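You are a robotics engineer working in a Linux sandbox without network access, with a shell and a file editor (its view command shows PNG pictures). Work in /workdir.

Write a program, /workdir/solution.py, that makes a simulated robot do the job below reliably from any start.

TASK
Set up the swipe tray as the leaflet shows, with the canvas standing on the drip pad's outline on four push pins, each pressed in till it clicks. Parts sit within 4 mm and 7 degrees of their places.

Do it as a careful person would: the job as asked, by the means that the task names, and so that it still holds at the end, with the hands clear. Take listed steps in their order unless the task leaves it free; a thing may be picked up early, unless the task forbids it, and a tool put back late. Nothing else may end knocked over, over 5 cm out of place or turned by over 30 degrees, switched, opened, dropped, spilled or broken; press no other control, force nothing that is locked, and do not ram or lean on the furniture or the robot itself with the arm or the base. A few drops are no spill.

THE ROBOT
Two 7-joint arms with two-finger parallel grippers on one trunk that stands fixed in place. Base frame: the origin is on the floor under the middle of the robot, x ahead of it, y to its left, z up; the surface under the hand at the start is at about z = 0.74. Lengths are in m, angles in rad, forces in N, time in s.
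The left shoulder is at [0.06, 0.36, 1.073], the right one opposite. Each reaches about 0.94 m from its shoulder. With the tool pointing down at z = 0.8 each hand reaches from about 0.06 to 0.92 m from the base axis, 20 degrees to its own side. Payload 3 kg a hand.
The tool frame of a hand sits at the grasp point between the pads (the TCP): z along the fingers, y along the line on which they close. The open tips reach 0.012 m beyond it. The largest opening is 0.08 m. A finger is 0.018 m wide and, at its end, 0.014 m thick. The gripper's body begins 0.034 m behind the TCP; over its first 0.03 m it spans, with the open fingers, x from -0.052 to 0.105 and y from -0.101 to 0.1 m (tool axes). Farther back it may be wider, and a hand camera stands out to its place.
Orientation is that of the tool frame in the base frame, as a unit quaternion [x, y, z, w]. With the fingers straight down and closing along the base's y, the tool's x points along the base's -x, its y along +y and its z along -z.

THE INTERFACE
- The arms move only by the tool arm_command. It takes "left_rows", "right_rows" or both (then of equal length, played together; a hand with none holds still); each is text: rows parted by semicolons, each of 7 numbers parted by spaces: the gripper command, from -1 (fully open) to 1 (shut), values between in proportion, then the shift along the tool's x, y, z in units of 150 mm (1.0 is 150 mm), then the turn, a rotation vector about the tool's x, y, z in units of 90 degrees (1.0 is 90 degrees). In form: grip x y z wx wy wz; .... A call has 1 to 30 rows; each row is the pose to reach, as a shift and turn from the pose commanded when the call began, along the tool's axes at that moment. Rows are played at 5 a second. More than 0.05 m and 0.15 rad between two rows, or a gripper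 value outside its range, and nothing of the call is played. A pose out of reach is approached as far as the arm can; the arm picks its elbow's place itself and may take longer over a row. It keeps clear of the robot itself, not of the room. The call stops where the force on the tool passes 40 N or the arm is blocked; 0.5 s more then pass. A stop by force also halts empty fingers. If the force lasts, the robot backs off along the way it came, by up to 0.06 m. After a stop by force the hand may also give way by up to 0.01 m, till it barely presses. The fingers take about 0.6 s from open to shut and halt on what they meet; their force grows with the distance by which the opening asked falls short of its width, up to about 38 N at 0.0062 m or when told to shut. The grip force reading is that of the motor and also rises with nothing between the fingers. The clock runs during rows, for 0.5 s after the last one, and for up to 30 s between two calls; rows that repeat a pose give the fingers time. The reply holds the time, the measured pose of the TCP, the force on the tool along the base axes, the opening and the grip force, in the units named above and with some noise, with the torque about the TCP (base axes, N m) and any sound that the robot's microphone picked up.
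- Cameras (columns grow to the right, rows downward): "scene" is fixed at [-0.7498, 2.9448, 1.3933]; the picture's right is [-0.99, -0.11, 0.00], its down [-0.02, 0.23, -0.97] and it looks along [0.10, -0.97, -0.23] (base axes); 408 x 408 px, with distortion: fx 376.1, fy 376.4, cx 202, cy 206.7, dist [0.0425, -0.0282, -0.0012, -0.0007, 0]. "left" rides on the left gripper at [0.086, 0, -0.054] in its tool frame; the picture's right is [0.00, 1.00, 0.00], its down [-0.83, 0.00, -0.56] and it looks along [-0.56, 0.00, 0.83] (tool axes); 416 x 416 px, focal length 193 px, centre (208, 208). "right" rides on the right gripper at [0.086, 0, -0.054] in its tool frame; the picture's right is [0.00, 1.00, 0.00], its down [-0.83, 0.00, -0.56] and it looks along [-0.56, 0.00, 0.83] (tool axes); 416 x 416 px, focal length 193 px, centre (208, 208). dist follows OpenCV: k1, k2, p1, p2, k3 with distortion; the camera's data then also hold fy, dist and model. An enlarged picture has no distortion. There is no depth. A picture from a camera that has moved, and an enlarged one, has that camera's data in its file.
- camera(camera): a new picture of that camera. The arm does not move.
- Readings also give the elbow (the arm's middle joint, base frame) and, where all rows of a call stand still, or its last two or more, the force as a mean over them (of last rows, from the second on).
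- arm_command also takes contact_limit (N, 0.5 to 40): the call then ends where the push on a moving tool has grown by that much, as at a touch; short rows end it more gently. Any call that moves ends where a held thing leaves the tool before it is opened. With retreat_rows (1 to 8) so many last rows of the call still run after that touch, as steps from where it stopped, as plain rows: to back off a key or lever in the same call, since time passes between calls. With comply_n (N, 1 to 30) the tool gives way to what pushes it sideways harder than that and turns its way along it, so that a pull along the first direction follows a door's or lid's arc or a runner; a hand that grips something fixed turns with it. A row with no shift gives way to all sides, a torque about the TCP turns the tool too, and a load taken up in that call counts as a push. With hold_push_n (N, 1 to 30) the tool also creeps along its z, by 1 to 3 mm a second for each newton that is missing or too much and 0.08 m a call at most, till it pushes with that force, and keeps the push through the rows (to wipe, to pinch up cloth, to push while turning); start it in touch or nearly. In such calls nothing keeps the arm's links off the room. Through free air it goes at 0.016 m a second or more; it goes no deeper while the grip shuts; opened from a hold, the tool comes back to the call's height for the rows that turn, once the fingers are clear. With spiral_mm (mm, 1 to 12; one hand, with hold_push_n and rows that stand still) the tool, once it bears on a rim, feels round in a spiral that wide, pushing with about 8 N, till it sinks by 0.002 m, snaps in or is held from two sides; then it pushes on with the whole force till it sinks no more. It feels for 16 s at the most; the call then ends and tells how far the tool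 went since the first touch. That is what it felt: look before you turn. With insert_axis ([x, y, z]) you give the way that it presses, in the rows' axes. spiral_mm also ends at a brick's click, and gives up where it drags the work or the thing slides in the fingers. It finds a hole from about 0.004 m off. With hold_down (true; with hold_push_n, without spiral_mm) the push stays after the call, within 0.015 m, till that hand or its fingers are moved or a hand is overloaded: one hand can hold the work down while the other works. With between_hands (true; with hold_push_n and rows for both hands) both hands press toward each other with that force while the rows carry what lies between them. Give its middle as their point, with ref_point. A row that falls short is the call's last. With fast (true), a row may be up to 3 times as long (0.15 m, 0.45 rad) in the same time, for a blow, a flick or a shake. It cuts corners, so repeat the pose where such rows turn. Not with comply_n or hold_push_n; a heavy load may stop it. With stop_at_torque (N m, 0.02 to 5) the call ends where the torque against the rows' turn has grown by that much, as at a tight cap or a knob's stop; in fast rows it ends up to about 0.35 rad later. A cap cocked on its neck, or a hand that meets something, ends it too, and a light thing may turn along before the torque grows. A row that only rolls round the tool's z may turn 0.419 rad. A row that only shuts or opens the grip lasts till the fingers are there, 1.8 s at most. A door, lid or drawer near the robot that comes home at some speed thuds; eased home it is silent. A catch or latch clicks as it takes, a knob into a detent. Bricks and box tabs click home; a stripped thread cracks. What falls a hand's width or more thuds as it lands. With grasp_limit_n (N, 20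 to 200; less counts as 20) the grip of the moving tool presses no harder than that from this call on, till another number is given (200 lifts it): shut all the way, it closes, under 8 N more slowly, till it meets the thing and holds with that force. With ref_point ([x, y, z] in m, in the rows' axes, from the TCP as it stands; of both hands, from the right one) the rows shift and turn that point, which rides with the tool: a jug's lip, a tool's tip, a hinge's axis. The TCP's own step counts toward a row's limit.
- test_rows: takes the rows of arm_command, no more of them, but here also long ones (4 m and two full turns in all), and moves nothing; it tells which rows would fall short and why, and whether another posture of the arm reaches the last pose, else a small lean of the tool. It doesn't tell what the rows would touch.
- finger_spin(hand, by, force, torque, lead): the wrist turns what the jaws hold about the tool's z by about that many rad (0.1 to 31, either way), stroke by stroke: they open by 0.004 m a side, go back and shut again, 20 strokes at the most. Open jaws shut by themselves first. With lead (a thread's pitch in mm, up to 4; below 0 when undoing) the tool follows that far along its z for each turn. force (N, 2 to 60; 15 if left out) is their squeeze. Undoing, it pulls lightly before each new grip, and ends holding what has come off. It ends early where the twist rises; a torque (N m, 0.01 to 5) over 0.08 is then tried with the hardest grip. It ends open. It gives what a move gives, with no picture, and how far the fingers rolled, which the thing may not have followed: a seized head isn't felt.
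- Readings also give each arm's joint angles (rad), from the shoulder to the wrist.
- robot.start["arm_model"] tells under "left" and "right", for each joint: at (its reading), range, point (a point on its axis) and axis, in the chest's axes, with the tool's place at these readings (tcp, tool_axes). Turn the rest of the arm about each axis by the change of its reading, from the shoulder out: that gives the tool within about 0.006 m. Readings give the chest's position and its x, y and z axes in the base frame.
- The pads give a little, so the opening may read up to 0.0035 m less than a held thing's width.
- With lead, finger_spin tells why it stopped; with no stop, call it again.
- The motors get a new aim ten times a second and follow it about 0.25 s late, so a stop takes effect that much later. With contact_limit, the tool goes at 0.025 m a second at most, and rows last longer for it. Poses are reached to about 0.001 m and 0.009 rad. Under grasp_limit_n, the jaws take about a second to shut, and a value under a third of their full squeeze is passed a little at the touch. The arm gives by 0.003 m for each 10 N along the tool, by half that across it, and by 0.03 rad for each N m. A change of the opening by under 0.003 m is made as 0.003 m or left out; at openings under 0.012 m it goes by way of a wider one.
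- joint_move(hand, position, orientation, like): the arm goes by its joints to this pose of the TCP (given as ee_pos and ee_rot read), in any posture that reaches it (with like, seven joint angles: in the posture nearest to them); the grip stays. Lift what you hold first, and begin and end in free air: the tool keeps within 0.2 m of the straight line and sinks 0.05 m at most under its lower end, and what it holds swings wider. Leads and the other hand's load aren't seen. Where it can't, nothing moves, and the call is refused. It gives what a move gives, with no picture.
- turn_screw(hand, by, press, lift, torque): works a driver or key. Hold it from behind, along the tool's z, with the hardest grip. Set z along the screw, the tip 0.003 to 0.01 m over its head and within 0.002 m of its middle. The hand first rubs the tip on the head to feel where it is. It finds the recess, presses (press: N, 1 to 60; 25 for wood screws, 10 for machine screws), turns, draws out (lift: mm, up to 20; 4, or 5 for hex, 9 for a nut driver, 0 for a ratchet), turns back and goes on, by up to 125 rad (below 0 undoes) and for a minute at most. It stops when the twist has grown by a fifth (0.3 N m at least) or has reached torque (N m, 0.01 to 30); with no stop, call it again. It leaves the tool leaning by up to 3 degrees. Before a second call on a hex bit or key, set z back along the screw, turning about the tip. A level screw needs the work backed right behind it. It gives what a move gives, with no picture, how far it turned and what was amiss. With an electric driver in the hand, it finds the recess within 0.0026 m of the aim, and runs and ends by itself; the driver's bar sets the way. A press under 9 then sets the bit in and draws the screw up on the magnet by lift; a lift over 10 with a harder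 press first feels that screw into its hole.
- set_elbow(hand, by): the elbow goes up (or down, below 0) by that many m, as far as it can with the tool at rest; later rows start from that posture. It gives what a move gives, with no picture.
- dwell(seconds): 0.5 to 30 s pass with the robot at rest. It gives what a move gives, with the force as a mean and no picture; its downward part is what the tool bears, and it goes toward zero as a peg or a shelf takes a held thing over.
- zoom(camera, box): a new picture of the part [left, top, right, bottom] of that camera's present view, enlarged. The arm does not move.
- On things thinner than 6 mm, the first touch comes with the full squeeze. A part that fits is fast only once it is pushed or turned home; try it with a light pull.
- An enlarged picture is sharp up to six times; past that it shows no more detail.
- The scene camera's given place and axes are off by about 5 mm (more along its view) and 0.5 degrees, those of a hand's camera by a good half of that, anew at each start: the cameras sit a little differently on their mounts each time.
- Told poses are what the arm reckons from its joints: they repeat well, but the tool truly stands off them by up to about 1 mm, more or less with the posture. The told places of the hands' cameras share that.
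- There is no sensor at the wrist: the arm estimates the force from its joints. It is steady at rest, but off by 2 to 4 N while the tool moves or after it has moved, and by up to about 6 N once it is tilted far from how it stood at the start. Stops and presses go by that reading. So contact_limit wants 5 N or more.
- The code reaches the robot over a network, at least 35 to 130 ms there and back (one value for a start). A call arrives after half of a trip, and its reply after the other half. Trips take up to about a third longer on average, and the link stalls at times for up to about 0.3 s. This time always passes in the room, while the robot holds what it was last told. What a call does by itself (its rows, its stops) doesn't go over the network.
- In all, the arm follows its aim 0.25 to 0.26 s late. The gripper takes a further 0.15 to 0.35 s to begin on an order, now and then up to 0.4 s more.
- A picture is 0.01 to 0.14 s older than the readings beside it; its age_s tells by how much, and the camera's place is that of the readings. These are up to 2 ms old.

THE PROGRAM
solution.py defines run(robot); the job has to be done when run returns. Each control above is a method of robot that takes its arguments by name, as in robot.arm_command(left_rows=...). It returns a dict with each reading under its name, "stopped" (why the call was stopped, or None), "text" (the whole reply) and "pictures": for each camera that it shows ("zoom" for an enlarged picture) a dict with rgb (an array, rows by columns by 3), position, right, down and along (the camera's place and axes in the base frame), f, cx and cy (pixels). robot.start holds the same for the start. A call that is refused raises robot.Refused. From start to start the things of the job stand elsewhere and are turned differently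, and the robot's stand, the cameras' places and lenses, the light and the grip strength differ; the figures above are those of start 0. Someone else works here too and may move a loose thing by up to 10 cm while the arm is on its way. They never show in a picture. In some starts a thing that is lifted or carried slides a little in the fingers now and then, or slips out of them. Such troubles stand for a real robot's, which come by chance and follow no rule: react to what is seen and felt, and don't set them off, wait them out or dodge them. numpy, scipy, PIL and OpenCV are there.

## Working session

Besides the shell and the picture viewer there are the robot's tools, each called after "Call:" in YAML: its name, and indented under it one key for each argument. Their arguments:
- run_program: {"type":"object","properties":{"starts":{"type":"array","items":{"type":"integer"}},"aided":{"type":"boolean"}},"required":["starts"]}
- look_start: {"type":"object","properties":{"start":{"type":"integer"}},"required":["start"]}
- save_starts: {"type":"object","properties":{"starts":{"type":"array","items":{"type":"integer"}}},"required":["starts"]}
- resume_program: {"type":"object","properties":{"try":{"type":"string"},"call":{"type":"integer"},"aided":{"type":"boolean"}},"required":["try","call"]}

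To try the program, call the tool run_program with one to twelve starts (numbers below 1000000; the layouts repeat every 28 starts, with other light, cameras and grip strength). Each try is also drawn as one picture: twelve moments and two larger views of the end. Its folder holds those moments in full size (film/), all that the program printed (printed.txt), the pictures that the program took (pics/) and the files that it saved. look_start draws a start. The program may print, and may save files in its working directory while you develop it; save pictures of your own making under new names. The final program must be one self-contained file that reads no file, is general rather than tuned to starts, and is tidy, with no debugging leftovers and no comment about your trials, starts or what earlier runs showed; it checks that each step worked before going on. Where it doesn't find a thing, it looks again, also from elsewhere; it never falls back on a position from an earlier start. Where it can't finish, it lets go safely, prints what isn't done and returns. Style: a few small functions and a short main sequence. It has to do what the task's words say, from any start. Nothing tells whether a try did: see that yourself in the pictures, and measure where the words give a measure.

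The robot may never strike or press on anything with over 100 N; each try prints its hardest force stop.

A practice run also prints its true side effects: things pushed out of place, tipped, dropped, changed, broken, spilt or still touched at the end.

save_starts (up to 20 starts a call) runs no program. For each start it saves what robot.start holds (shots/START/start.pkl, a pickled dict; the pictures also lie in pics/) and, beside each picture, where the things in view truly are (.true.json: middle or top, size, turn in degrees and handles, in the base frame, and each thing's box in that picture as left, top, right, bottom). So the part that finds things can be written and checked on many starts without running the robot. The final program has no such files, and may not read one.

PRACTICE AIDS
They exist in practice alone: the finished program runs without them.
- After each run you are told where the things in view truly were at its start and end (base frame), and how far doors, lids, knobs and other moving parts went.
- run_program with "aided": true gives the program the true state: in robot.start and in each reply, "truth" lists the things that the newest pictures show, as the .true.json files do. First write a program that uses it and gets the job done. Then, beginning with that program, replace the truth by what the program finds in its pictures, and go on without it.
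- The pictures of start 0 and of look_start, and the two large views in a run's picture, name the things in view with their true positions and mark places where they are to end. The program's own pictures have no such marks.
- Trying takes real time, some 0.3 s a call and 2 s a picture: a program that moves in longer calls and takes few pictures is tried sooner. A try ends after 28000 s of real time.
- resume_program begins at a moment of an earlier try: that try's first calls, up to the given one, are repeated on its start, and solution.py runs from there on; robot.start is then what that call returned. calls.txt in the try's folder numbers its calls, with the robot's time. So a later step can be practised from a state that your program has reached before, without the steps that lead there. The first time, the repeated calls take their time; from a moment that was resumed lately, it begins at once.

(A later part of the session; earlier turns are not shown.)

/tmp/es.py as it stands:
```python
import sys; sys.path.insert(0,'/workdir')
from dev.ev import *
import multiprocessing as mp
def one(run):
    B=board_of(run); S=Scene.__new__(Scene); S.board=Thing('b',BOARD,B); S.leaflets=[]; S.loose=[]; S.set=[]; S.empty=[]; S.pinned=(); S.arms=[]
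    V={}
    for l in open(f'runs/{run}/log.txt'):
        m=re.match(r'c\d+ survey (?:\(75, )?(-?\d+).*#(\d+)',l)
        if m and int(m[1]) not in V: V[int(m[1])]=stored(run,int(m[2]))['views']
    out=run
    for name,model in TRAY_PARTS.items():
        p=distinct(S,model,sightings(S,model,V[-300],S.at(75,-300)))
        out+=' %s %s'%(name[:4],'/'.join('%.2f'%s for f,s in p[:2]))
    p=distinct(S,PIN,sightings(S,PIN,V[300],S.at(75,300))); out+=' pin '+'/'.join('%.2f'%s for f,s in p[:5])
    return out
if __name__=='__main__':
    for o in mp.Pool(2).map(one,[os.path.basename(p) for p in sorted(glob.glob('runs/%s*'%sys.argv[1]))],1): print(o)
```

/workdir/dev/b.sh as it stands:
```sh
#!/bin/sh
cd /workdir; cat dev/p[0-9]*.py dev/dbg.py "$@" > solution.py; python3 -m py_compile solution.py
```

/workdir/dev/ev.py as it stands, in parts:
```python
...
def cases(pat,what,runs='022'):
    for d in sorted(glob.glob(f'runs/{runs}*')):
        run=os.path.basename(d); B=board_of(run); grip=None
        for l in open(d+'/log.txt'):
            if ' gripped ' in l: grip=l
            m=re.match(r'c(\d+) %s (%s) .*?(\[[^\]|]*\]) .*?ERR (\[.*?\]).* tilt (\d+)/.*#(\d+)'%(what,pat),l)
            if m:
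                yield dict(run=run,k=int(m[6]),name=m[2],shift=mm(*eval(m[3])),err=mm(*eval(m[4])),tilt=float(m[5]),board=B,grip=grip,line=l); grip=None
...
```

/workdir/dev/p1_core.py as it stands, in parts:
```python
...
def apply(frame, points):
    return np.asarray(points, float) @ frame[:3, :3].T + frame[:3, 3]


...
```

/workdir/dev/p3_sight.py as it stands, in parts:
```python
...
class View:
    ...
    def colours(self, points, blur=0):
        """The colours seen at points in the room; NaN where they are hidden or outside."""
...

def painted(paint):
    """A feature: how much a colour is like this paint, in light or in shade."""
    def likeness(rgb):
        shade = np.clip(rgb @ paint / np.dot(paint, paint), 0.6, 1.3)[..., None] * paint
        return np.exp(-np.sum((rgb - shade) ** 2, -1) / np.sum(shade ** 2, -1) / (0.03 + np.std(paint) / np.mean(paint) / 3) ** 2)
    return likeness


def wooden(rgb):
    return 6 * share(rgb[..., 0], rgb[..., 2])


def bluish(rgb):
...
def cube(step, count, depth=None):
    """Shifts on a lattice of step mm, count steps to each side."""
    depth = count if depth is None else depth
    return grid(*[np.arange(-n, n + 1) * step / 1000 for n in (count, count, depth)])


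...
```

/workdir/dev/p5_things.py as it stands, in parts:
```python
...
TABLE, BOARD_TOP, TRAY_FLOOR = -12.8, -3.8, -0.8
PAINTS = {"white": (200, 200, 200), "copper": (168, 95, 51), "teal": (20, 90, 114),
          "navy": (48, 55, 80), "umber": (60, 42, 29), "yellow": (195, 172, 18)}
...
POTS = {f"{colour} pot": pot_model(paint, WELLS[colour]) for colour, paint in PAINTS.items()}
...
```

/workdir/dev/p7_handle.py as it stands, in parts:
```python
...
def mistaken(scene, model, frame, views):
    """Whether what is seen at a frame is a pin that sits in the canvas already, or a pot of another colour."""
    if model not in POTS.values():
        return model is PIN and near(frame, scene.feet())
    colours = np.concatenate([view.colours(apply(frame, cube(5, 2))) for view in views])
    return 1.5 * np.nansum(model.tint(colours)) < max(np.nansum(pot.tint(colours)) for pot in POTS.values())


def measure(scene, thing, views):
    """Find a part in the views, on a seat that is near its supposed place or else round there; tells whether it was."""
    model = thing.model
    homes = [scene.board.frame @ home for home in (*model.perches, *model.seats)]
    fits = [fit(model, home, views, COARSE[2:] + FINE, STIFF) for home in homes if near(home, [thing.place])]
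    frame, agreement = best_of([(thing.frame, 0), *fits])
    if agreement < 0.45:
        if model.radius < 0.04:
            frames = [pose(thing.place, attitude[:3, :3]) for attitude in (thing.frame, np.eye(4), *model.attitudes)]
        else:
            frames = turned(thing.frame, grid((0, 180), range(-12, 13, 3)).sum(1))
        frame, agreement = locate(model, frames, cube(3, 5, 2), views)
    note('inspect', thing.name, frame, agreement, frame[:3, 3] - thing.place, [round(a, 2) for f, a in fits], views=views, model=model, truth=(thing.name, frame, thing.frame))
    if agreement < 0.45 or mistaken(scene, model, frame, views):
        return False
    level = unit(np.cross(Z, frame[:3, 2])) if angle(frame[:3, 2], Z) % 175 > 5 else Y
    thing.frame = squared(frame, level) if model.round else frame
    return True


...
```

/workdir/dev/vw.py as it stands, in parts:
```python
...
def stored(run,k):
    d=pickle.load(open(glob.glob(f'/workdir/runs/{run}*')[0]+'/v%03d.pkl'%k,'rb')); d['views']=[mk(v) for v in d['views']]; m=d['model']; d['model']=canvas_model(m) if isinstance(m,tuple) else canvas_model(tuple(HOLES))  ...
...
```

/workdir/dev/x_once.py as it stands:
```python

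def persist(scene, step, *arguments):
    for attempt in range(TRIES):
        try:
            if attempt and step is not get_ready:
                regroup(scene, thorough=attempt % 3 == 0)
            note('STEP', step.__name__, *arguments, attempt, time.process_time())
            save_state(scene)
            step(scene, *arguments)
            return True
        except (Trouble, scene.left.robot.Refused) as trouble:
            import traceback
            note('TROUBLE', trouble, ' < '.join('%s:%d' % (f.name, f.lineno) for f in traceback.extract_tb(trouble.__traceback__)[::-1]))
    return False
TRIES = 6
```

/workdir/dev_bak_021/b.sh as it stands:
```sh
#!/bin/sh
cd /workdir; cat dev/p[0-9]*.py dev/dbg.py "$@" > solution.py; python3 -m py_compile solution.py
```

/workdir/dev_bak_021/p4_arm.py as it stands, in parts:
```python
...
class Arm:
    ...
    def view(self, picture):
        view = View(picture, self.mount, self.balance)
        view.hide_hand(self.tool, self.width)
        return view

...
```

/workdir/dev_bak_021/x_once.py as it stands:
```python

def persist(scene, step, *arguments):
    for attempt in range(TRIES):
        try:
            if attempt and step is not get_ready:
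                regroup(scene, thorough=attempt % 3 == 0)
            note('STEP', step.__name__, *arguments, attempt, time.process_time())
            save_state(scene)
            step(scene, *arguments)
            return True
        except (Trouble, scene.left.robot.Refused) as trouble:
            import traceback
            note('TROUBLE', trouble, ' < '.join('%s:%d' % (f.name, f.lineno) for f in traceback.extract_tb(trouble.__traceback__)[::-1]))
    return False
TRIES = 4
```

View /tmp/a.png

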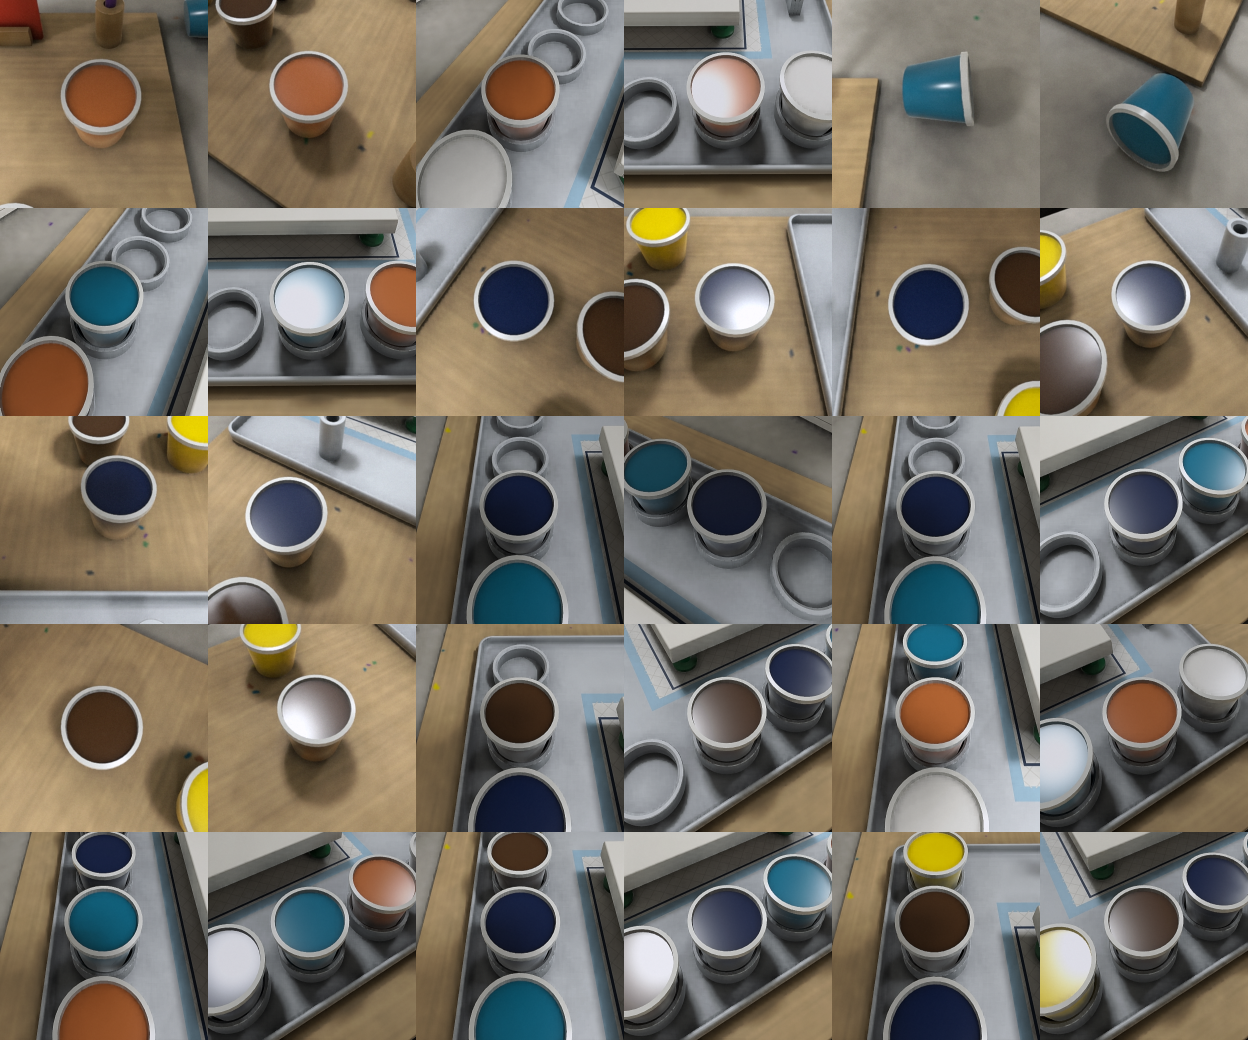

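```bash
cd /workdir && python3 - <<'E'
from dev.ev import *
import collections
R=collections.defaultdict(list)
for runs in ('022','024'):
  for c in cases(r'\w+ pot','inspect',runs):
    if np.linalg.norm(c['err'])>0.005: continue
    d=stored(c['run'],c['k']); f=d['frame']
    for v in d['views']:
        col=v.colours(apply(f,cube(5,2,0)+0.021*Z*(c['tilt']<30)))
        R[c['name']].append(np.nanmedian(col,0).round().astype(int).tolist()+[int(c['tilt']>30)])
for k,v in R.items(): print(k,' '.join('%d,%d,%d%s'%(*x[:3],'*'*x[3]) for x in sorted(v,key=sum)))
E
```

```text
white pot 130,128,125 140,139,134 161,158,156 243,251,13 173,172,168 174,172,169 177,174,172 180,177,175 185,185,178 181,185,193 189,189,189 199,198,198 208,208,209 214,219,225 216,227,216 220,223,219 231,231,237 248,249,255
copper pot 94,50,24 121,66,32 130,70,34 135,75,39 141,75,37 138,77,41 145,79,38 142,82,48 146,81,45* 151,83,41 154,86,46* 168,95,48 164,97,62 151,111,95 183,112,67 188,148,136 216,171,156 219,171,155 223,190,157 216,199,195
teal pot 14,57,71 15,65,81 15,82,104 25,79,99 25,81,99 16,86,110 19,88,112 27,87,108 34,91,112* 36,94,117 42,96,118 40,97,119* 44,102,128 70,110,130 58,127,160 100,143,165 192,210,197 219,222,231
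navy pot 14,17,32 13,21,42 17,22,40 20,24,40 17,24,48 20,29,54 21,30,56 27,33,50 18,30,63 27,33,53 20,32,64 29,38,68 34,40,65 32,40,71 41,46,66 52,56,72 57,62,85 57,63,84 59,68,93 66,71,89 77,84,108 83,87,106 109,114,133 171,174,190
umber pot 38,24,14 43,28,16 52,34,21 52,34,21 53,36,23 63,44,29 70,46,28 70,53,44 77,60,51 84,67,58 88,76,69 93,81,73 101,81,72 161,155,155
yellow pot 150,130,1 149,130,5 153,134,6 183,160,6 187,164,1* 187,169,11* 222,200,0 226,199,0 218,199,41 212,192,68 220,202,72 244,233,90 236,232,161 244,252,155
```

```bash
cd /workdir && python3 - <<'E'
from dev.ed import *
sub('p3_sight.py','def painted(','def wooden(','''def painted(paint):
    """A feature: how much a colour is like this glossy paint, in light or in shade, or under some glare."""
    def likeness(rgb, colour):
        shade = np.clip(rgb @ colour / (colour @ colour), 0.65, 1.35)[..., None] * colour
        spread = 0.03 + np.std(colour) / np.mean(colour) / 3
        return np.exp(-np.sum((rgb - shade) ** 2, -1) / np.sum(shade ** 2, -1) / spread ** 2)

    glaring = np.hypot(paint, 45)
    return lambda rgb: np.maximum(likeness(rgb, paint), 0.8 * likeness(rgb, glaring))


''')
sub('p5_things.py','PAINTS = {','WELLS =','''PAINTS = {"white": (190, 190, 190), "copper": (148, 82, 42), "teal": (18, 85, 108),
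          "navy": (21, 30, 58), "umber": (56, 38, 24), "yellow": (190, 167, 10)}
''')
sub('p7_handle.py','    colours = np.concatenate([view.colours(apply(frame, cube(5, 2)))','def measure','''    colours = min((view.colours(apply(frame, cube(4, 2) + 0.015 * Z)) for view in views), key=np.nanmean)
    tints = {pot: np.nanmean(pot.tint(colours)) for pot in POTS.values()}
    return max(tints.values()) > 2 * tints[model] + 0.1


''')
E
python3 - <<'E'
from dev.ev import *
import collections
R=collections.defaultdict(list)
for runs in ('022','024'):
  for c in cases(r'\w+ pot','inspect',runs):
    if np.linalg.norm(c['err'])>0.005: continue
    d=stored(c['run'],c['k']); f=d['frame']
    col=min((view.colours(apply(f, cube(4, 2) + 0.015 * Z)) for view in d['views']), key=np.nanmean)
    t={n:np.nanmean(m.tint(col)) for n,m in POTS.items()}
    R[c['name']].append('%.2f/%.2f'%(t[c['name']],max(v for n,v in t.items() if n!=c['name'])))
for k,v in R.items(): print(k,*v)
E
python3 /tmp/es.py 022; python3 /tmp/ei.py '\w+ pot'
```

```text
white pot 0.70/0.00 0.91/0.00 0.95/0.00 0.84/0.00 0.00/0.89 0.87/0.00 0.87/0.00 0.88/0.00 0.98/0.00
copper pot 0.89/0.19 0.99/0.24 0.98/0.22 0.99/0.24 0.99/0.24 0.99/0.23 0.93/0.11 1.00/0.24 0.99/0.25 0.92/0.19
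teal pot 0.93/0.00 0.99/0.05 0.92/0.00 1.00/0.00 0.94/0.00 0.99/0.11 0.51/0.14 0.99/0.00 0.99/0.00
navy pot 0.95/0.01 0.90/0.00 0.83/0.18 0.91/0.18 0.63/0.06 0.58/0.00 0.94/0.15 0.87/0.14 0.58/0.04 0.98/0.01 0.99/0.04 0.99/0.05
umber pot 0.98/0.01 0.83/0.00 0.98/0.08 0.82/0.00 0.95/0.23 0.97/0.01 0.96/0.01
yellow pot 0.56/0.12 0.98/0.05 0.98/0.00 0.99/0.06 0.97/0.01 0.99/0.07 0.99/0.07
022_start0 whit 0.96/0.62 copp 0.78/0.57 teal 0.95 navy 0.80 umbe 0.90/0.61 yell 0.90/0.37 card 0.90/0.32 styl 0.63 pin 0.92/0.82/0.78/0.73
022_start1 whit 0.86/0.64 copp 0.92/0.63 teal 0.94 navy 0.82 umbe 0.92/0.59 yell 0.87/0.45 card 0.95/0.27 styl 0.62 pin 0.92/0.89/0.87/0.72
022_start2 whit 0.93/0.67 copp 0.92/0.66 teal 0.94 navy 0.83/0.23 umbe 0.81/0.55 yell 0.95/0.44 card 1.01/0.30 styl 0.63 pin 0.71/0.66/0.62/0.62
022_start3 whit 0.95/0.66 copp 0.86/0.61 teal 0.81/0.45 navy 0.95/0.31 umbe 0.94/0.52 yell 0.96/0.41 card 0.93/0.30 styl 0.62 pin 0.83/0.75/0.74/0.70
022_start4 whit 0.92/0.60 copp 0.93/0.66 teal 0.90/0.42 navy 0.73 umbe 0.84/0.51 yell 0.95/0.61 card 0.96/0.33 styl 0.63 pin 0.82/0.79/0.61
022_start5 whit 0.78/0.64 copp 0.87/0.61 teal 0.88/0.42 navy 0.78 umbe 0.87/0.56 yell 0.89/0.42 card 0.90/0.31 styl 0.61 pin 0.76/0.74/0.73/0.66
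start0 #105 yellow pot t80 | old 0.48 1.9 -1.4 | new 0.56 0.7 +0.5  1.8s
start1 #114 navy pot t0 | old 0.31 8.7 +84.8 | new 0.67 1.2 +0.3  1.7s
start1 #117 navy pot t0 | old 0.41 3.0 +4.0 | new 0.71 1.7 +0.2  1.7s
start1 #123 navy pot t0 | old 0.29 29.8 +78.2 | new 0.32 37.6 +74.2  1.4s
start1 #131 navy pot t0 | old 0.33 8.9 +171.8 | new 0.68 1.4 +0.2  0.0s
36 median [0.72 1.16 0.27 0.7  0.96 0.24 1.38]
```

```bash
cd /workdir && dev/b.sh dev/x_once.py
```

```text
(no output)
```

Call:
run_program:
  starts: [0,1,2,5,6,7]
  aided: true

```text
start 0: the program ran to its end; ended at 1217 s after 712 calls; force stops 0; side effects: none; picture: runs/025_start0/film.png
truly, at the start (base frame, m): small blank canvas middle [0.49, 0.27, 0.757], turned 0.0 degrees; white paint pot middle [0.516, -0.283, 0.771], turned 25.0 degrees; copper paint pot middle [0.749, -0.365, 0.761], turned 46.0 degrees; teal paint pot middle [0.608, -0.362, 0.771], turned -77.0 degrees; navy paint pot middle [0.398, -0.299, 0.771], turned -76.0 degrees; umber paint pot middle [0.519, -0.419, 0.771], turned 114.0 degrees; swipe card middle [0.667, -0.3, 0.787], turned 0.0 degrees; dotting stylus middle [0.665, -0.396, 0.814], turned -90.0 degrees; giant push pin middle [0.512, 0.399, 0.752], turned 14.0 degrees; giant push pin middle [0.652, 0.423, 0.752], turned 70.0 degrees; giant push pin middle [0.671, 0.253, 0.761], turned -122.0 degrees; giant push pin middle [0.719, 0.332, 0.756], turned -25.0 degrees; swipe tray middle [0.52, -0.035, 0.773], turned -90.0 degrees; swipe board middle [0.535, -0.035, 0.767], turned -90.0 degrees; swipe tray leaflet middle [0.869, -0.048, 0.873], turned -91.0 degrees
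truly, at the end (base frame, m): small blank canvas middle [0.477, -0.035, 0.785], turned 90.0 degrees; white paint pot middle [0.621, 0.115, 0.775], turned -51.0 degrees; copper paint pot middle [0.62, 0.055, 0.775], turned 147.0 degrees; teal paint pot middle [0.62, -0.005, 0.775], turned -17.0 degrees; navy paint pot middle [0.62, -0.064, 0.775], turned -121.0 degrees; umber paint pot middle [0.62, -0.125, 0.775], turned 84.0 degrees; yellow paint pot middle [0.62, -0.184, 0.775], turned 57.0 degrees; swipe card middle [0.477, 0.125, 0.791], turned 90.0 degrees; dotting stylus middle [0.476, -0.192, 0.818], turned -61.0 degrees; giant push pin middle [0.415, 0.051, 0.769], turned 44.0 degrees; giant push pin middle [0.537, 0.052, 0.77], turned 89.0 degrees; giant push pin middle [0.416, -0.122, 0.77], turned 31.0 degrees; giant push pin middle [0.538, -0.121, 0.769], turned 166.0 degrees
The swipe tray is set up.

start 1: the program crashed; ended at 317 s after 159 calls; force stops 0; side effects: none; picture: runs/025_start1/film.png
truly, at the start (base frame, m): small blank canvas middle [0.387, 0.26, 0.757], turned -76.0 degrees; white paint pot middle [0.294, -0.519, 0.762], turned 129.0 degrees; copper paint pot middle [0.405, -0.345, 0.771], turned -90.0 degrees; teal paint pot middle [0.51, -0.419, 0.771], turned 140.0 degrees; umber paint pot middle [0.413, -0.457, 0.771], turned 25.0 degrees; yellow paint pot middle [0.517, -0.54, 0.761], turned -176.0 degrees; swipe card middle [0.567, -0.35, 0.787], turned 0.0 degrees; dotting stylus middle [0.564, -0.446, 0.814], turned -90.0 degrees; giant push pin middle [0.609, 0.352, 0.756], turned 61.0 degrees; giant push pin middle [0.545, 0.243, 0.768], turned -90.0 degrees; giant push pin middle [0.662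, 0.154, 0.752], turned 118.0 degrees; giant push pin middle [0.508, 0.365, 0.756], turned 116.0 degrees; swipe tray leaflet middle [0.76, -0.135, 0.873], turned -87.0 degrees; swipe board middle [0.435, -0.085, 0.767], turned -90.0 degrees; swipe tray middle [0.42, -0.085, 0.773], turned -90.0 degrees
truly, at the end (base frame, m): small blank canvas middle [0.378, -0.083, 0.761], turned -90.0 degrees; white paint pot middle [0.294, -0.519, 0.762], turned 129.0 degrees; copper paint pot middle [0.405, -0.345, 0.771], turned -90.0 degrees; teal paint pot middle [0.51, -0.419, 0.771], turned 140.0 degrees; navy paint pot middle [0.321, -0.335, 0.771], turned 22.0 degrees; umber paint pot middle [0.413, -0.457, 0.771], turned 25.0 degrees; yellow paint pot middle [0.517, -0.54, 0.761], turned -176.0 degrees; swipe card middle [0.567, -0.35, 0.787], turned 0.0 degrees; dotting stylus middle [0.564, -0.446, 0.814], turned -90.0 degrees; giant push pin middle [0.459, 0.223, 0.761], turned -34.0 degrees; giant push pin middle [0.439, 0.003, 0.777], turned -75.0 degrees; giant push pin middle [0.662, 0.154, 0.752], turned 118.0 degrees; giant push pin middle [0.508, 0.365, 0.756], turned 116.0 degrees; swipe tray middle [0.42, -0.085, 0.773], turned -90.0 degrees; swipe board middle [0.435, -0.085, 0.767], turned -90.0 degrees
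Traceback (most recent call last):
  File "solution.py", line 1837, in run
    undone = work(scene)
  File "solution.py", line 1826, in work
    if not persist(scene, *STEPS[name]):
           ~~~~~~~^^^^^^^^^^^^^^^^^^^^^
  File "solution.py", line 1912, in persist
    save_state(scene)
    ~~~~~~~~~~^^^^^^^
  File "solution.py", line 1893, in save_state
    pickle.dump(state, open('s%04d.pkl' % CALLS[0], 'wb'))
    ~~~~~~~~~~~^^^^^^^^^^^^^^^^^^^^^^^^^^^^^^^^^^^^^^^^^^^
_pickle.PicklingError: Can't pickle <class '<run_path>.Thing'>: import of module '<run_path>' failed

start 2: the program crashed; ended at 335 s after 182 calls; force stops 0; side effects: none; picture: runs/025_start2/film.png
truly, at the start (base frame, m): small blank canvas middle [0.43, 0.257, 0.757], turned 177.0 degrees; white paint pot middle [0.553, -0.274, 0.771], turned -72.0 degrees; copper paint pot middle [0.455, -0.295, 0.771], turned -90.0 degrees; teal paint pot middle [0.512, -0.364, 0.771], turned -172.0 degrees; navy paint pot middle [0.37, -0.295, 0.771], turned -90.0 degrees; umber paint pot middle [0.501, -0.496, 0.761], turned 174.0 degrees; yellow paint pot middle [0.423, -0.397, 0.771], turned 106.0 degrees; swipe card middle [0.617, -0.3, 0.787], turned 0.0 degrees; dotting stylus middle [0.614, -0.396, 0.814], turned -90.0 degrees; giant push pin middle [0.701, 0.261, 0.752], turned 10.0 degrees; giant push pin middle [0.568, 0.316, 0.761], turned -35.0 degrees; giant push pin middle [0.673, 0.021, 0.752], turned 1.0 degrees; giant push pin middle [0.633, 0.331, 0.761], turned 173.0 degrees; swipe tray middle [0.47, -0.035, 0.773], turned -90.0 degrees; swipe board middle [0.485, -0.035, 0.767], turned -90.0 degrees; swipe tray leaflet middle [0.82, -0.046, 0.873], turned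 -92.0 degrees
truly, at the end (base frame, m): small blank canvas middle [0.426, -0.035, 0.761], turned 90.0 degrees; white paint pot middle [0.553, -0.274, 0.771], turned -72.0 degrees; copper paint pot middle [0.455, -0.295, 0.771], turned -90.0 degrees; teal paint pot middle [0.512, -0.364, 0.771], turned -172.0 degrees; navy paint pot middle [0.37, -0.295, 0.771], turned -90.0 degrees; umber paint pot middle [0.501, -0.496, 0.761], turned 174.0 degrees; yellow paint pot middle [0.423, -0.397, 0.771], turned 106.0 degrees; swipe card middle [0.617, -0.3, 0.787], turned 0.0 degrees; dotting stylus middle [0.614, -0.396, 0.814], turned -90.0 degrees; giant push pin middle [0.548, 0.173, 0.762], turned 31.0 degrees; giant push pin middle [0.568, 0.316, 0.761], turned -35.0 degrees; giant push pin middle [0.488, 0.051, 0.777], turned -67.0 degrees; giant push pin middle [0.633, 0.331, 0.761], turned 173.0 degrees; swipe tray middle [0.47, -0.035, 0.773], turned -90.0 degrees; swipe board middle [0.485, -0.035, 0.767], turned -90.0 degrees
Traceback (most recent call last):
  File "solution.py", line 1837, in run
    undone = work(scene)
  File "solution.py", line 1826, in work
    if not persist(scene, *STEPS[name]):
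           ~~~~~~~^^^^^^^^^^^^^^^^^^^^^
  File "solution.py", line 1912, in persist
    save_state(scene)
    ~~~~~~~~~~^^^^^^^
  File "solution.py", line 1893, in save_state
    pickle.dump(state, open('s%04d.pkl' % CALLS[0], 'wb'))
    ~~~~~~~~~~~^^^^^^^^^^^^^^^^^^^^^^^^^^^^^^^^^^^^^^^^^^^
_pickle.PicklingError: Can't pickle <class '<run_path>.Thing'>: import of module '<run_path>' failed

start 5: the program crashed; ended at 137 s after 64 calls; force stops 0; side effects: none; picture: runs/025_start5/film.png
truly, at the start (base frame, m): small blank canvas middle [0.488, 0.456, 0.757], turned -60.0 degrees; white paint pot middle [0.675, -0.342, 0.762], turned 175.0 degrees; copper paint pot middle [0.505, -0.145, 0.771], turned -90.0 degrees; teal paint pot middle [0.574, -0.276, 0.771], turned 31.0 degrees; navy paint pot middle [0.405, -0.155, 0.771], turned -155.0 degrees; umber paint pot middle [0.492, -0.275, 0.771], turned -23.0 degrees; yellow paint pot middle [0.396, -0.251, 0.771], turned -91.0 degrees; swipe card middle [0.667, -0.15, 0.787], turned 0.0 degrees; dotting stylus middle [0.664, -0.246, 0.814], turned -90.0 degrees; giant push pin middle [0.685, 0.391, 0.761], turned 35.0 degrees; giant push pin middle [0.645, 0.54, 0.754], turned 64.0 degrees; giant push pin middle [0.759, 0.53, 0.752], turned -118.0 degrees; giant push pin middle [0.692, 0.274, 0.761], turned -176.0 degrees; swipe tray middle [0.52, 0.115, 0.773], turned -90.0 degrees; swipe board middle [0.535, 0.115, 0.767], turned -90.0 degrees; swipe tray leaflet middle [0.872, 0.094, 0.873], turned -77.0 degrees
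truly, at the end (base frame, m): small blank canvas middle [0.491, 0.46, 0.757], turned -60.0 degrees; white paint pot middle [0.675, -0.342, 0.762], turned 175.0 degrees; copper paint pot middle [0.505, -0.145, 0.771], turned -90.0 degrees; teal paint pot middle [0.574, -0.276, 0.771], turned 31.0 degrees; navy paint pot middle [0.405, -0.155, 0.771], turned -155.0 degrees; umber paint pot middle [0.492, -0.275, 0.771], turned -23.0 degrees; yellow paint pot middle [0.396, -0.251, 0.771], turned -91.0 degrees; swipe card middle [0.667, -0.15, 0.787], turned 0.0 degrees; dotting stylus middle [0.664, -0.246, 0.814], turned -90.0 degrees; giant push pin middle [0.685, 0.391, 0.761], turned 35.0 degrees; giant push pin middle [0.645, 0.54, 0.754], turned 62.0 degrees; giant push pin middle [0.759, 0.53, 0.752], turned -118.0 degrees; giant push pin middle [0.692, 0.274, 0.761], turned -176.0 degrees; swipe tray middle [0.52, 0.115, 0.773], turned -90.0 degrees; swipe board middle [0.535, 0.115, 0.767], turned -90.0 degrees
Traceback (most recent call last):
  File "solution.py", line 1837, in run
    undone = work(scene)
  File "solution.py", line 1826, in work
    if not persist(scene, *STEPS[name]):
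           ~~~~~~~^^^^^^^^^^^^^^^^^^^^^
  File "solution.py", line 1912, in persist
    save_state(scene)
    ~~~~~~~~~~^^^^^^^
  File "solution.py", line 1893, in save_state
    pickle.dump(state, open('s%04d.pkl' % CALLS[0], 'wb'))
    ~~~~~~~~~~~^^^^^^^^^^^^^^^^^^^^^^^^^^^^^^^^^^^^^^^^^^^
_pickle.PicklingError: Can't pickle <class '<run_path>.Thing'>: import of module '<run_path>' failed

start 6: the program crashed; ended at 499 s after 313 calls; force stops 0; side effects: none; picture: runs/025_start6/film.png
truly, at the start (base frame, m): small blank canvas middle [0.467, 0.378, 0.757], turned -95.0 degrees; white paint pot middle [0.655, -0.204, 0.771], turned 14.0 degrees; copper paint pot middle [0.555, -0.195, 0.771], turned -90.0 degrees; teal paint pot middle [0.439, -0.198, 0.771], turned 122.0 degrees; navy paint pot middle [0.517, -0.393, 0.762], turned 180.0 degrees; umber paint pot middle [0.555, -0.29, 0.771], turned -90.0 degrees; yellow paint pot middle [0.47, -0.273, 0.771], turned 176.0 degrees; swipe card middle [0.717, -0.2, 0.787], turned 0.0 degrees; dotting stylus middle [0.714, -0.296, 0.814], turned -90.0 degrees; giant push pin middle [0.587, 0.491, 0.752], turned 130.0 degrees; giant push pin middle [0.591, 0.292, 0.761], turned 81.0 degrees; giant push pin middle [0.742, 0.294, 0.761], turned -61.0 degrees; giant push pin middle [0.62, 0.383, 0.761], turned -41.0 degrees; swipe tray middle [0.57, 0.065, 0.773], turned -90.0 degrees; swipe board middle [0.585, 0.065, 0.767], turned -90.0 degrees; swipe tray leaflet middle [0.88, 0.016, 0.873], turned -93.0 degrees
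truly, at the end (base frame, m): small blank canvas middle [0.53, 0.067, 0.761], turned -90.0 degrees; white paint pot middle [0.655, -0.204, 0.771], turned 14.0 degrees; copper paint pot middle [0.555, -0.195, 0.771], turned -90.0 degrees; teal paint pot middle [0.439, -0.198, 0.771], turned 122.0 degrees; umber paint pot middle [0.555, -0.29, 0.771], turned -90.0 degrees; yellow paint pot middle [0.47, -0.273, 0.771], turned 176.0 degrees; swipe card middle [0.717, -0.2, 0.787], turned 0.0 degrees; dotting stylus middle [0.714, -0.296, 0.814], turned -90.0 degrees; giant push pin middle [0.469, -0.02, 0.777], turned 93.0 degrees; giant push pin middle [0.646, 0.31, 0.761], turned 102.0 degrees; giant push pin middle [0.591, 0.154, 0.777], turned 134.0 degrees; giant push pin middle [0.62, 0.384, 0.761], turned -40.0 degrees; swipe tray middle [0.57, 0.065, 0.773], turned -90.0 degrees; swipe board middle [0.585, 0.065, 0.767], turned -90.0 degrees
Traceback (most recent call last):
  File "solution.py", line 1837, in run
    undone = work(scene)
  File "solution.py", line 1826, in work
    if not persist(scene, *STEPS[name]):
           ~~~~~~~^^^^^^^^^^^^^^^^^^^^^
  File "solution.py", line 1912, in persist
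    save_state(scene)
    ~~~~~~~~~~^^^^^^^
  File "solution.py", line 1893, in save_state
    pickle.dump(state, open('s%04d.pkl' % CALLS[0], 'wb'))
    ~~~~~~~~~~~^^^^^^^^^^^^^^^^^^^^^^^^^^^^^^^^^^^^^^^^^^^
_pickle.PicklingError: Can't pickle <class '<run_path>.Thing'>: import of module '<run_path>' failed

start 7: the program ran to its end; ended at 1305 s after 791 calls; force stops 0; side effects: none; picture: runs/025_start7/film.png
truly, at the start (base frame, m): small blank canvas middle [0.547, 0.37, 0.757], turned -21.0 degrees; white paint pot middle [0.796, -0.344, 0.762], turned -15.0 degrees; copper paint pot middle [0.51, -0.235, 0.771], turned -157.0 degrees; teal paint pot middle [0.653, -0.238, 0.771], turned -180.0 degrees; navy paint pot middle [0.433, -0.264, 0.771], turned -89.0 degrees; umber paint pot middle [0.536, -0.441, 0.761], turned -144.0 degrees; yellow paint pot middle [0.394, -0.439, 0.761], turned -16.0 degrees; swipe card middle [0.717, -0.25, 0.787], turned 0.0 degrees; dotting stylus middle [0.714, -0.346, 0.814], turned -90.0 degrees; giant push pin middle [0.661, 0.474, 0.752], turned 16.0 degrees; giant push pin middle [0.725, 0.375, 0.761], turned -12.0 degrees; giant push pin middle [0.736, 0.2, 0.761], turned -147.0 degrees; giant push pin middle [0.787, 0.459, 0.756], turned 32.0 degrees; swipe tray middle [0.57, 0.015, 0.773], turned -90.0 degrees; swipe board middle [0.585, 0.015, 0.767], turned -90.0 degrees; swipe tray leaflet middle [0.923, -0.013, 0.873], turned -91.0 degrees
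truly, at the end (base frame, m): small blank canvas middle [0.525, 0.015, 0.785], turned -90.0 degrees; white paint pot middle [0.67, 0.165, 0.775], turned -168.0 degrees; copper paint pot middle [0.67, 0.105, 0.775], turned -172.0 degrees; teal paint pot middle [0.671, 0.045, 0.775], turned 151.0 degrees; navy paint pot middle [0.671, -0.015, 0.775], turned -164.0 degrees; umber paint pot middle [0.67, -0.076, 0.775], turned 109.0 degrees; yellow paint pot middle [0.671, -0.136, 0.775], turned -123.0 degrees; swipe card middle [0.526, 0.175, 0.791], turned -90.0 degrees; dotting stylus middle [0.526, -0.142, 0.818], turned -90.0 degrees; giant push pin middle [0.465, -0.072, 0.769], turned -150.0 degrees; giant push pin middle [0.587, -0.072, 0.77], turned 75.0 degrees; giant push pin middle [0.464, 0.101, 0.77], turned 16.0 degrees; giant push pin middle [0.586, 0.101, 0.769], turned -89.0 degrees
The swipe tray is set up.
```

```bash
cd /workdir && cat dev/dbg.py && cat dev/x_once.py && cat dev/b.sh && cat dev/rs.sh && wc -l dev/p*.py && ls runs
```

```text
# ---- debugging aids
import pickle, time
np.set_printoptions(precision=4, suppress=True, linewidth=200)
LOG = open('log.txt', 'w')
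STORE = []
CALLS = [0]
TRUE = []
def against(name, *frames):
    if not TRUE or not TRUE[0]: return ''
    key = name.replace(' pot', ' paint pot'); c = [t for t in TRUE[0] if key in t['name'] and 'holder' not in t['name']]
    if not c: return 'unseen'
    mid = lambda f: apply(f, [0, 0, -0.005 * (name == 'pin')])
    TRUE[1:] = [frames]
    t = min(c, key=lambda t: np.linalg.norm(np.array(t['centre']) - mid(frames[0])))
    return 'ERR ' + ' '.join(str(np.round((mid(f) - t['centre']) * 1000, 1).tolist()) for f in frames) + ' tilt %s/' % t.get('tilt') + '/'.join('%.1f' % angle(f[:3, 2], Z) for f in frames)
def note(*args, views=(), model=None, frame=None, truth=None):
    if truth: args = (*args, against(*truth))
    out = []
    for a in args:
        if isinstance(a, np.ndarray) and a.shape == (4, 4):
            if frame is None: frame = a
            out.append('[%.1f %.1f %.1f | tilt %.1f dir %.1f yaw %.1f]' % (*(a[:3, 3] * 1000), angle(a[:3, 2], Z), np.degrees(np.arctan2(a[1, 2], a[0, 2])), heading(a)))
        elif isinstance(a, np.ndarray): out.append(str(np.round(a * 1000, 1).tolist()))
        elif isinstance(a, float): out.append('%.4g' % a)
        else: out.append(str(a))
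    tag = ''
    if views:
        tag = '#%d' % len(STORE)
        name = [k for k, v in {**globals(), **POTS}.items() if v is model and v is not None] or ([tuple(tuple(np.round(s.at[:2] * 1000, 1).tolist()) for s in model.solids[1:])] if model else [])
        STORE.append(dict(truth=TRUE[:1], frames=truth[1:] if truth else None, args=out, frame=frame, model=name[0] if name else None, views=[dict(vars(v), rgb=np.clip(v.rgb, 0, 255).astype(np.uint8), blurred={}, screen=None) for v in views]))
        pickle.dump(STORE[-1], open('v%03d.pkl' % (len(STORE) - 1), 'wb')); STORE[-1] = None
    print('c%d' % CALLS[0], *out, tag, file=LOG, flush=True)
class Counted:
    def __init__(self, robot): self.robot = robot; self.start = robot.start; self.Refused = robot.Refused; self.TRUTH = [robot.start.get('truth')]
    def __getattr__(self, name):
        def call(**k):
            CALLS[0] += 1
            try: r = getattr(self.robot, name)(**k)
            except self.Refused as e:
                note('   REFUSED', name, str(e)[:200]); raise
            if r.get('truth') and r.get('pictures'): TRUE[:] = [r['truth']]
            extra = [l for l in r['text'].split('\n') if l and l != 'taken' and 'cx and cy' not in l and not l.startswith(('stops so', 'left', 'right', 'chest', 'time', 'pictures'))]
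            if extra: note('   ', name, [e[:70] for e in extra])
            return r
        return call

def save_state(scene):
    things = scene.loose + scene.set
    state = dict(board=scene.board.frame, leaflets=[t.frame for t in scene.leaflets], loose=[(t.name, t.frame) for t in scene.loose], set=[(t.name, t.frame) for t in scene.set],
                 plain={k: getattr(scene, k) for k in ('pinned', 'unclicked', 'empty', 'spurned', 'awkward', 'zones', 'clutter', 'touched')},
                 arms=[dict({k: v for k, v in vars(a).items() if k not in ('robot', 'chain', 'held')}, chain=vars(a.chain), held=things.index(a.held) if a.held in things else None) for a in scene.arms])
    pickle.dump(state, open('s%04d.pkl' % CALLS[0], 'wb'))
def load_state(robot, state):
    scene = Scene.__new__(Scene); vars(scene).update(state['plain']); scene.focus = None; vars(scene).setdefault('awkward', [])
    model = lambda n: {**POTS, 'card': CARD, 'stylus': STYLUS, 'pin': PIN}.get(n) or canvas_model(scene.pinned)
    scene.board = Thing('board', BOARD, state['board']); scene.leaflets = [Thing('leaflet', LEAFLET, f) for f in state['leaflets']]
    scene.loose, scene.set = [[Thing(n, model(n), f) for n, f in state[k]] for k in ('loose', 'set')]
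    arms = []
    for d in state['arms']:
        a = Arm.__new__(Arm); vars(a).update(d); a.robot = robot; a.chain = Chain.__new__(Chain); vars(a.chain).update(d['chain'])
        a.held = None if d['held'] is None else (scene.loose + scene.set)[d['held']]; arms.append(a)
    scene.arms = scene.left, scene.right = arms
    return scene

def persist(scene, step, *arguments):
    for attempt in range(TRIES):
        try:
            if attempt and step is not get_ready:
                regroup(scene, thorough=attempt % 3 == 0)
            note('STEP', step.__name__, *arguments, attempt, time.process_time())
            save_state(scene)
            step(scene, *arguments)
            return True
        except (Trouble, scene.left.robot.Refused) as trouble:
            import traceback
            note('TROUBLE', trouble, ' < '.join('%s:%d' % (f.name, f.lineno) for f in traceback.extract_tb(trouble.__traceback__)[::-1]))
    return False
TRIES = 6
#!/bin/sh
cd /workdir; cat dev/p[0-9]*.py dev/dbg.py "$@" > solution.py; python3 -m py_compile solution.py
#!/bin/sh
# rs.sh RUN CALL 'python statements using scene' : build a solution that resumes from a saved state
cd /workdir; python3 - "$@" <<'P'
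import sys,glob,base64
run,call,code=sys.argv[1:4]
b=base64.b64encode(open(glob.glob(f'runs/{run}*')[0]+'/s%04d.pkl'%int(call),'rb').read())
open('/tmp/x_resume.py','w').write(f'''
def run(robot):
    import base64
    robot = Counted(robot); CALLS[0] = {call}
    scene = load_state(robot, pickle.loads(base64.b64decode({b!r})))
'''+''.join('    '+l+'\n' for l in code.split('\n')))
P
dev/b.sh dev/x_once.py /tmp/x_resume.py
  101 dev/p1_core.py
  124 dev/p2_shapes.py
  296 dev/p3_sight.py
  206 dev/p4_arm.py
   56 dev/p4b_ground.py
  186 dev/p5_things.py
  263 dev/p6_scene.py
  316 dev/p7_handle.py
  250 dev/p8_steps.py
   41 dev/p9_main.py
 1839 total
003_start1
004_start0
005_start0
006_start0
007_start0
008_start0
008_start5
009_start0
010_start13
011_start13
012_start2
012_start7
013_start2
014_start13
015_start29
015_start33
015_start36
015_start42
015_start45
015_start50
015_start51
015_start52
016_start0
017_start0
018_start0
019_start0
020_start0
021_start0
021_start1
021_start2
022_start0
022_start1
022_start2
022_start3
022_start4
022_start5
024_start3
025_start0
025_start1
025_start2
025_start5
025_start6
025_start7
```

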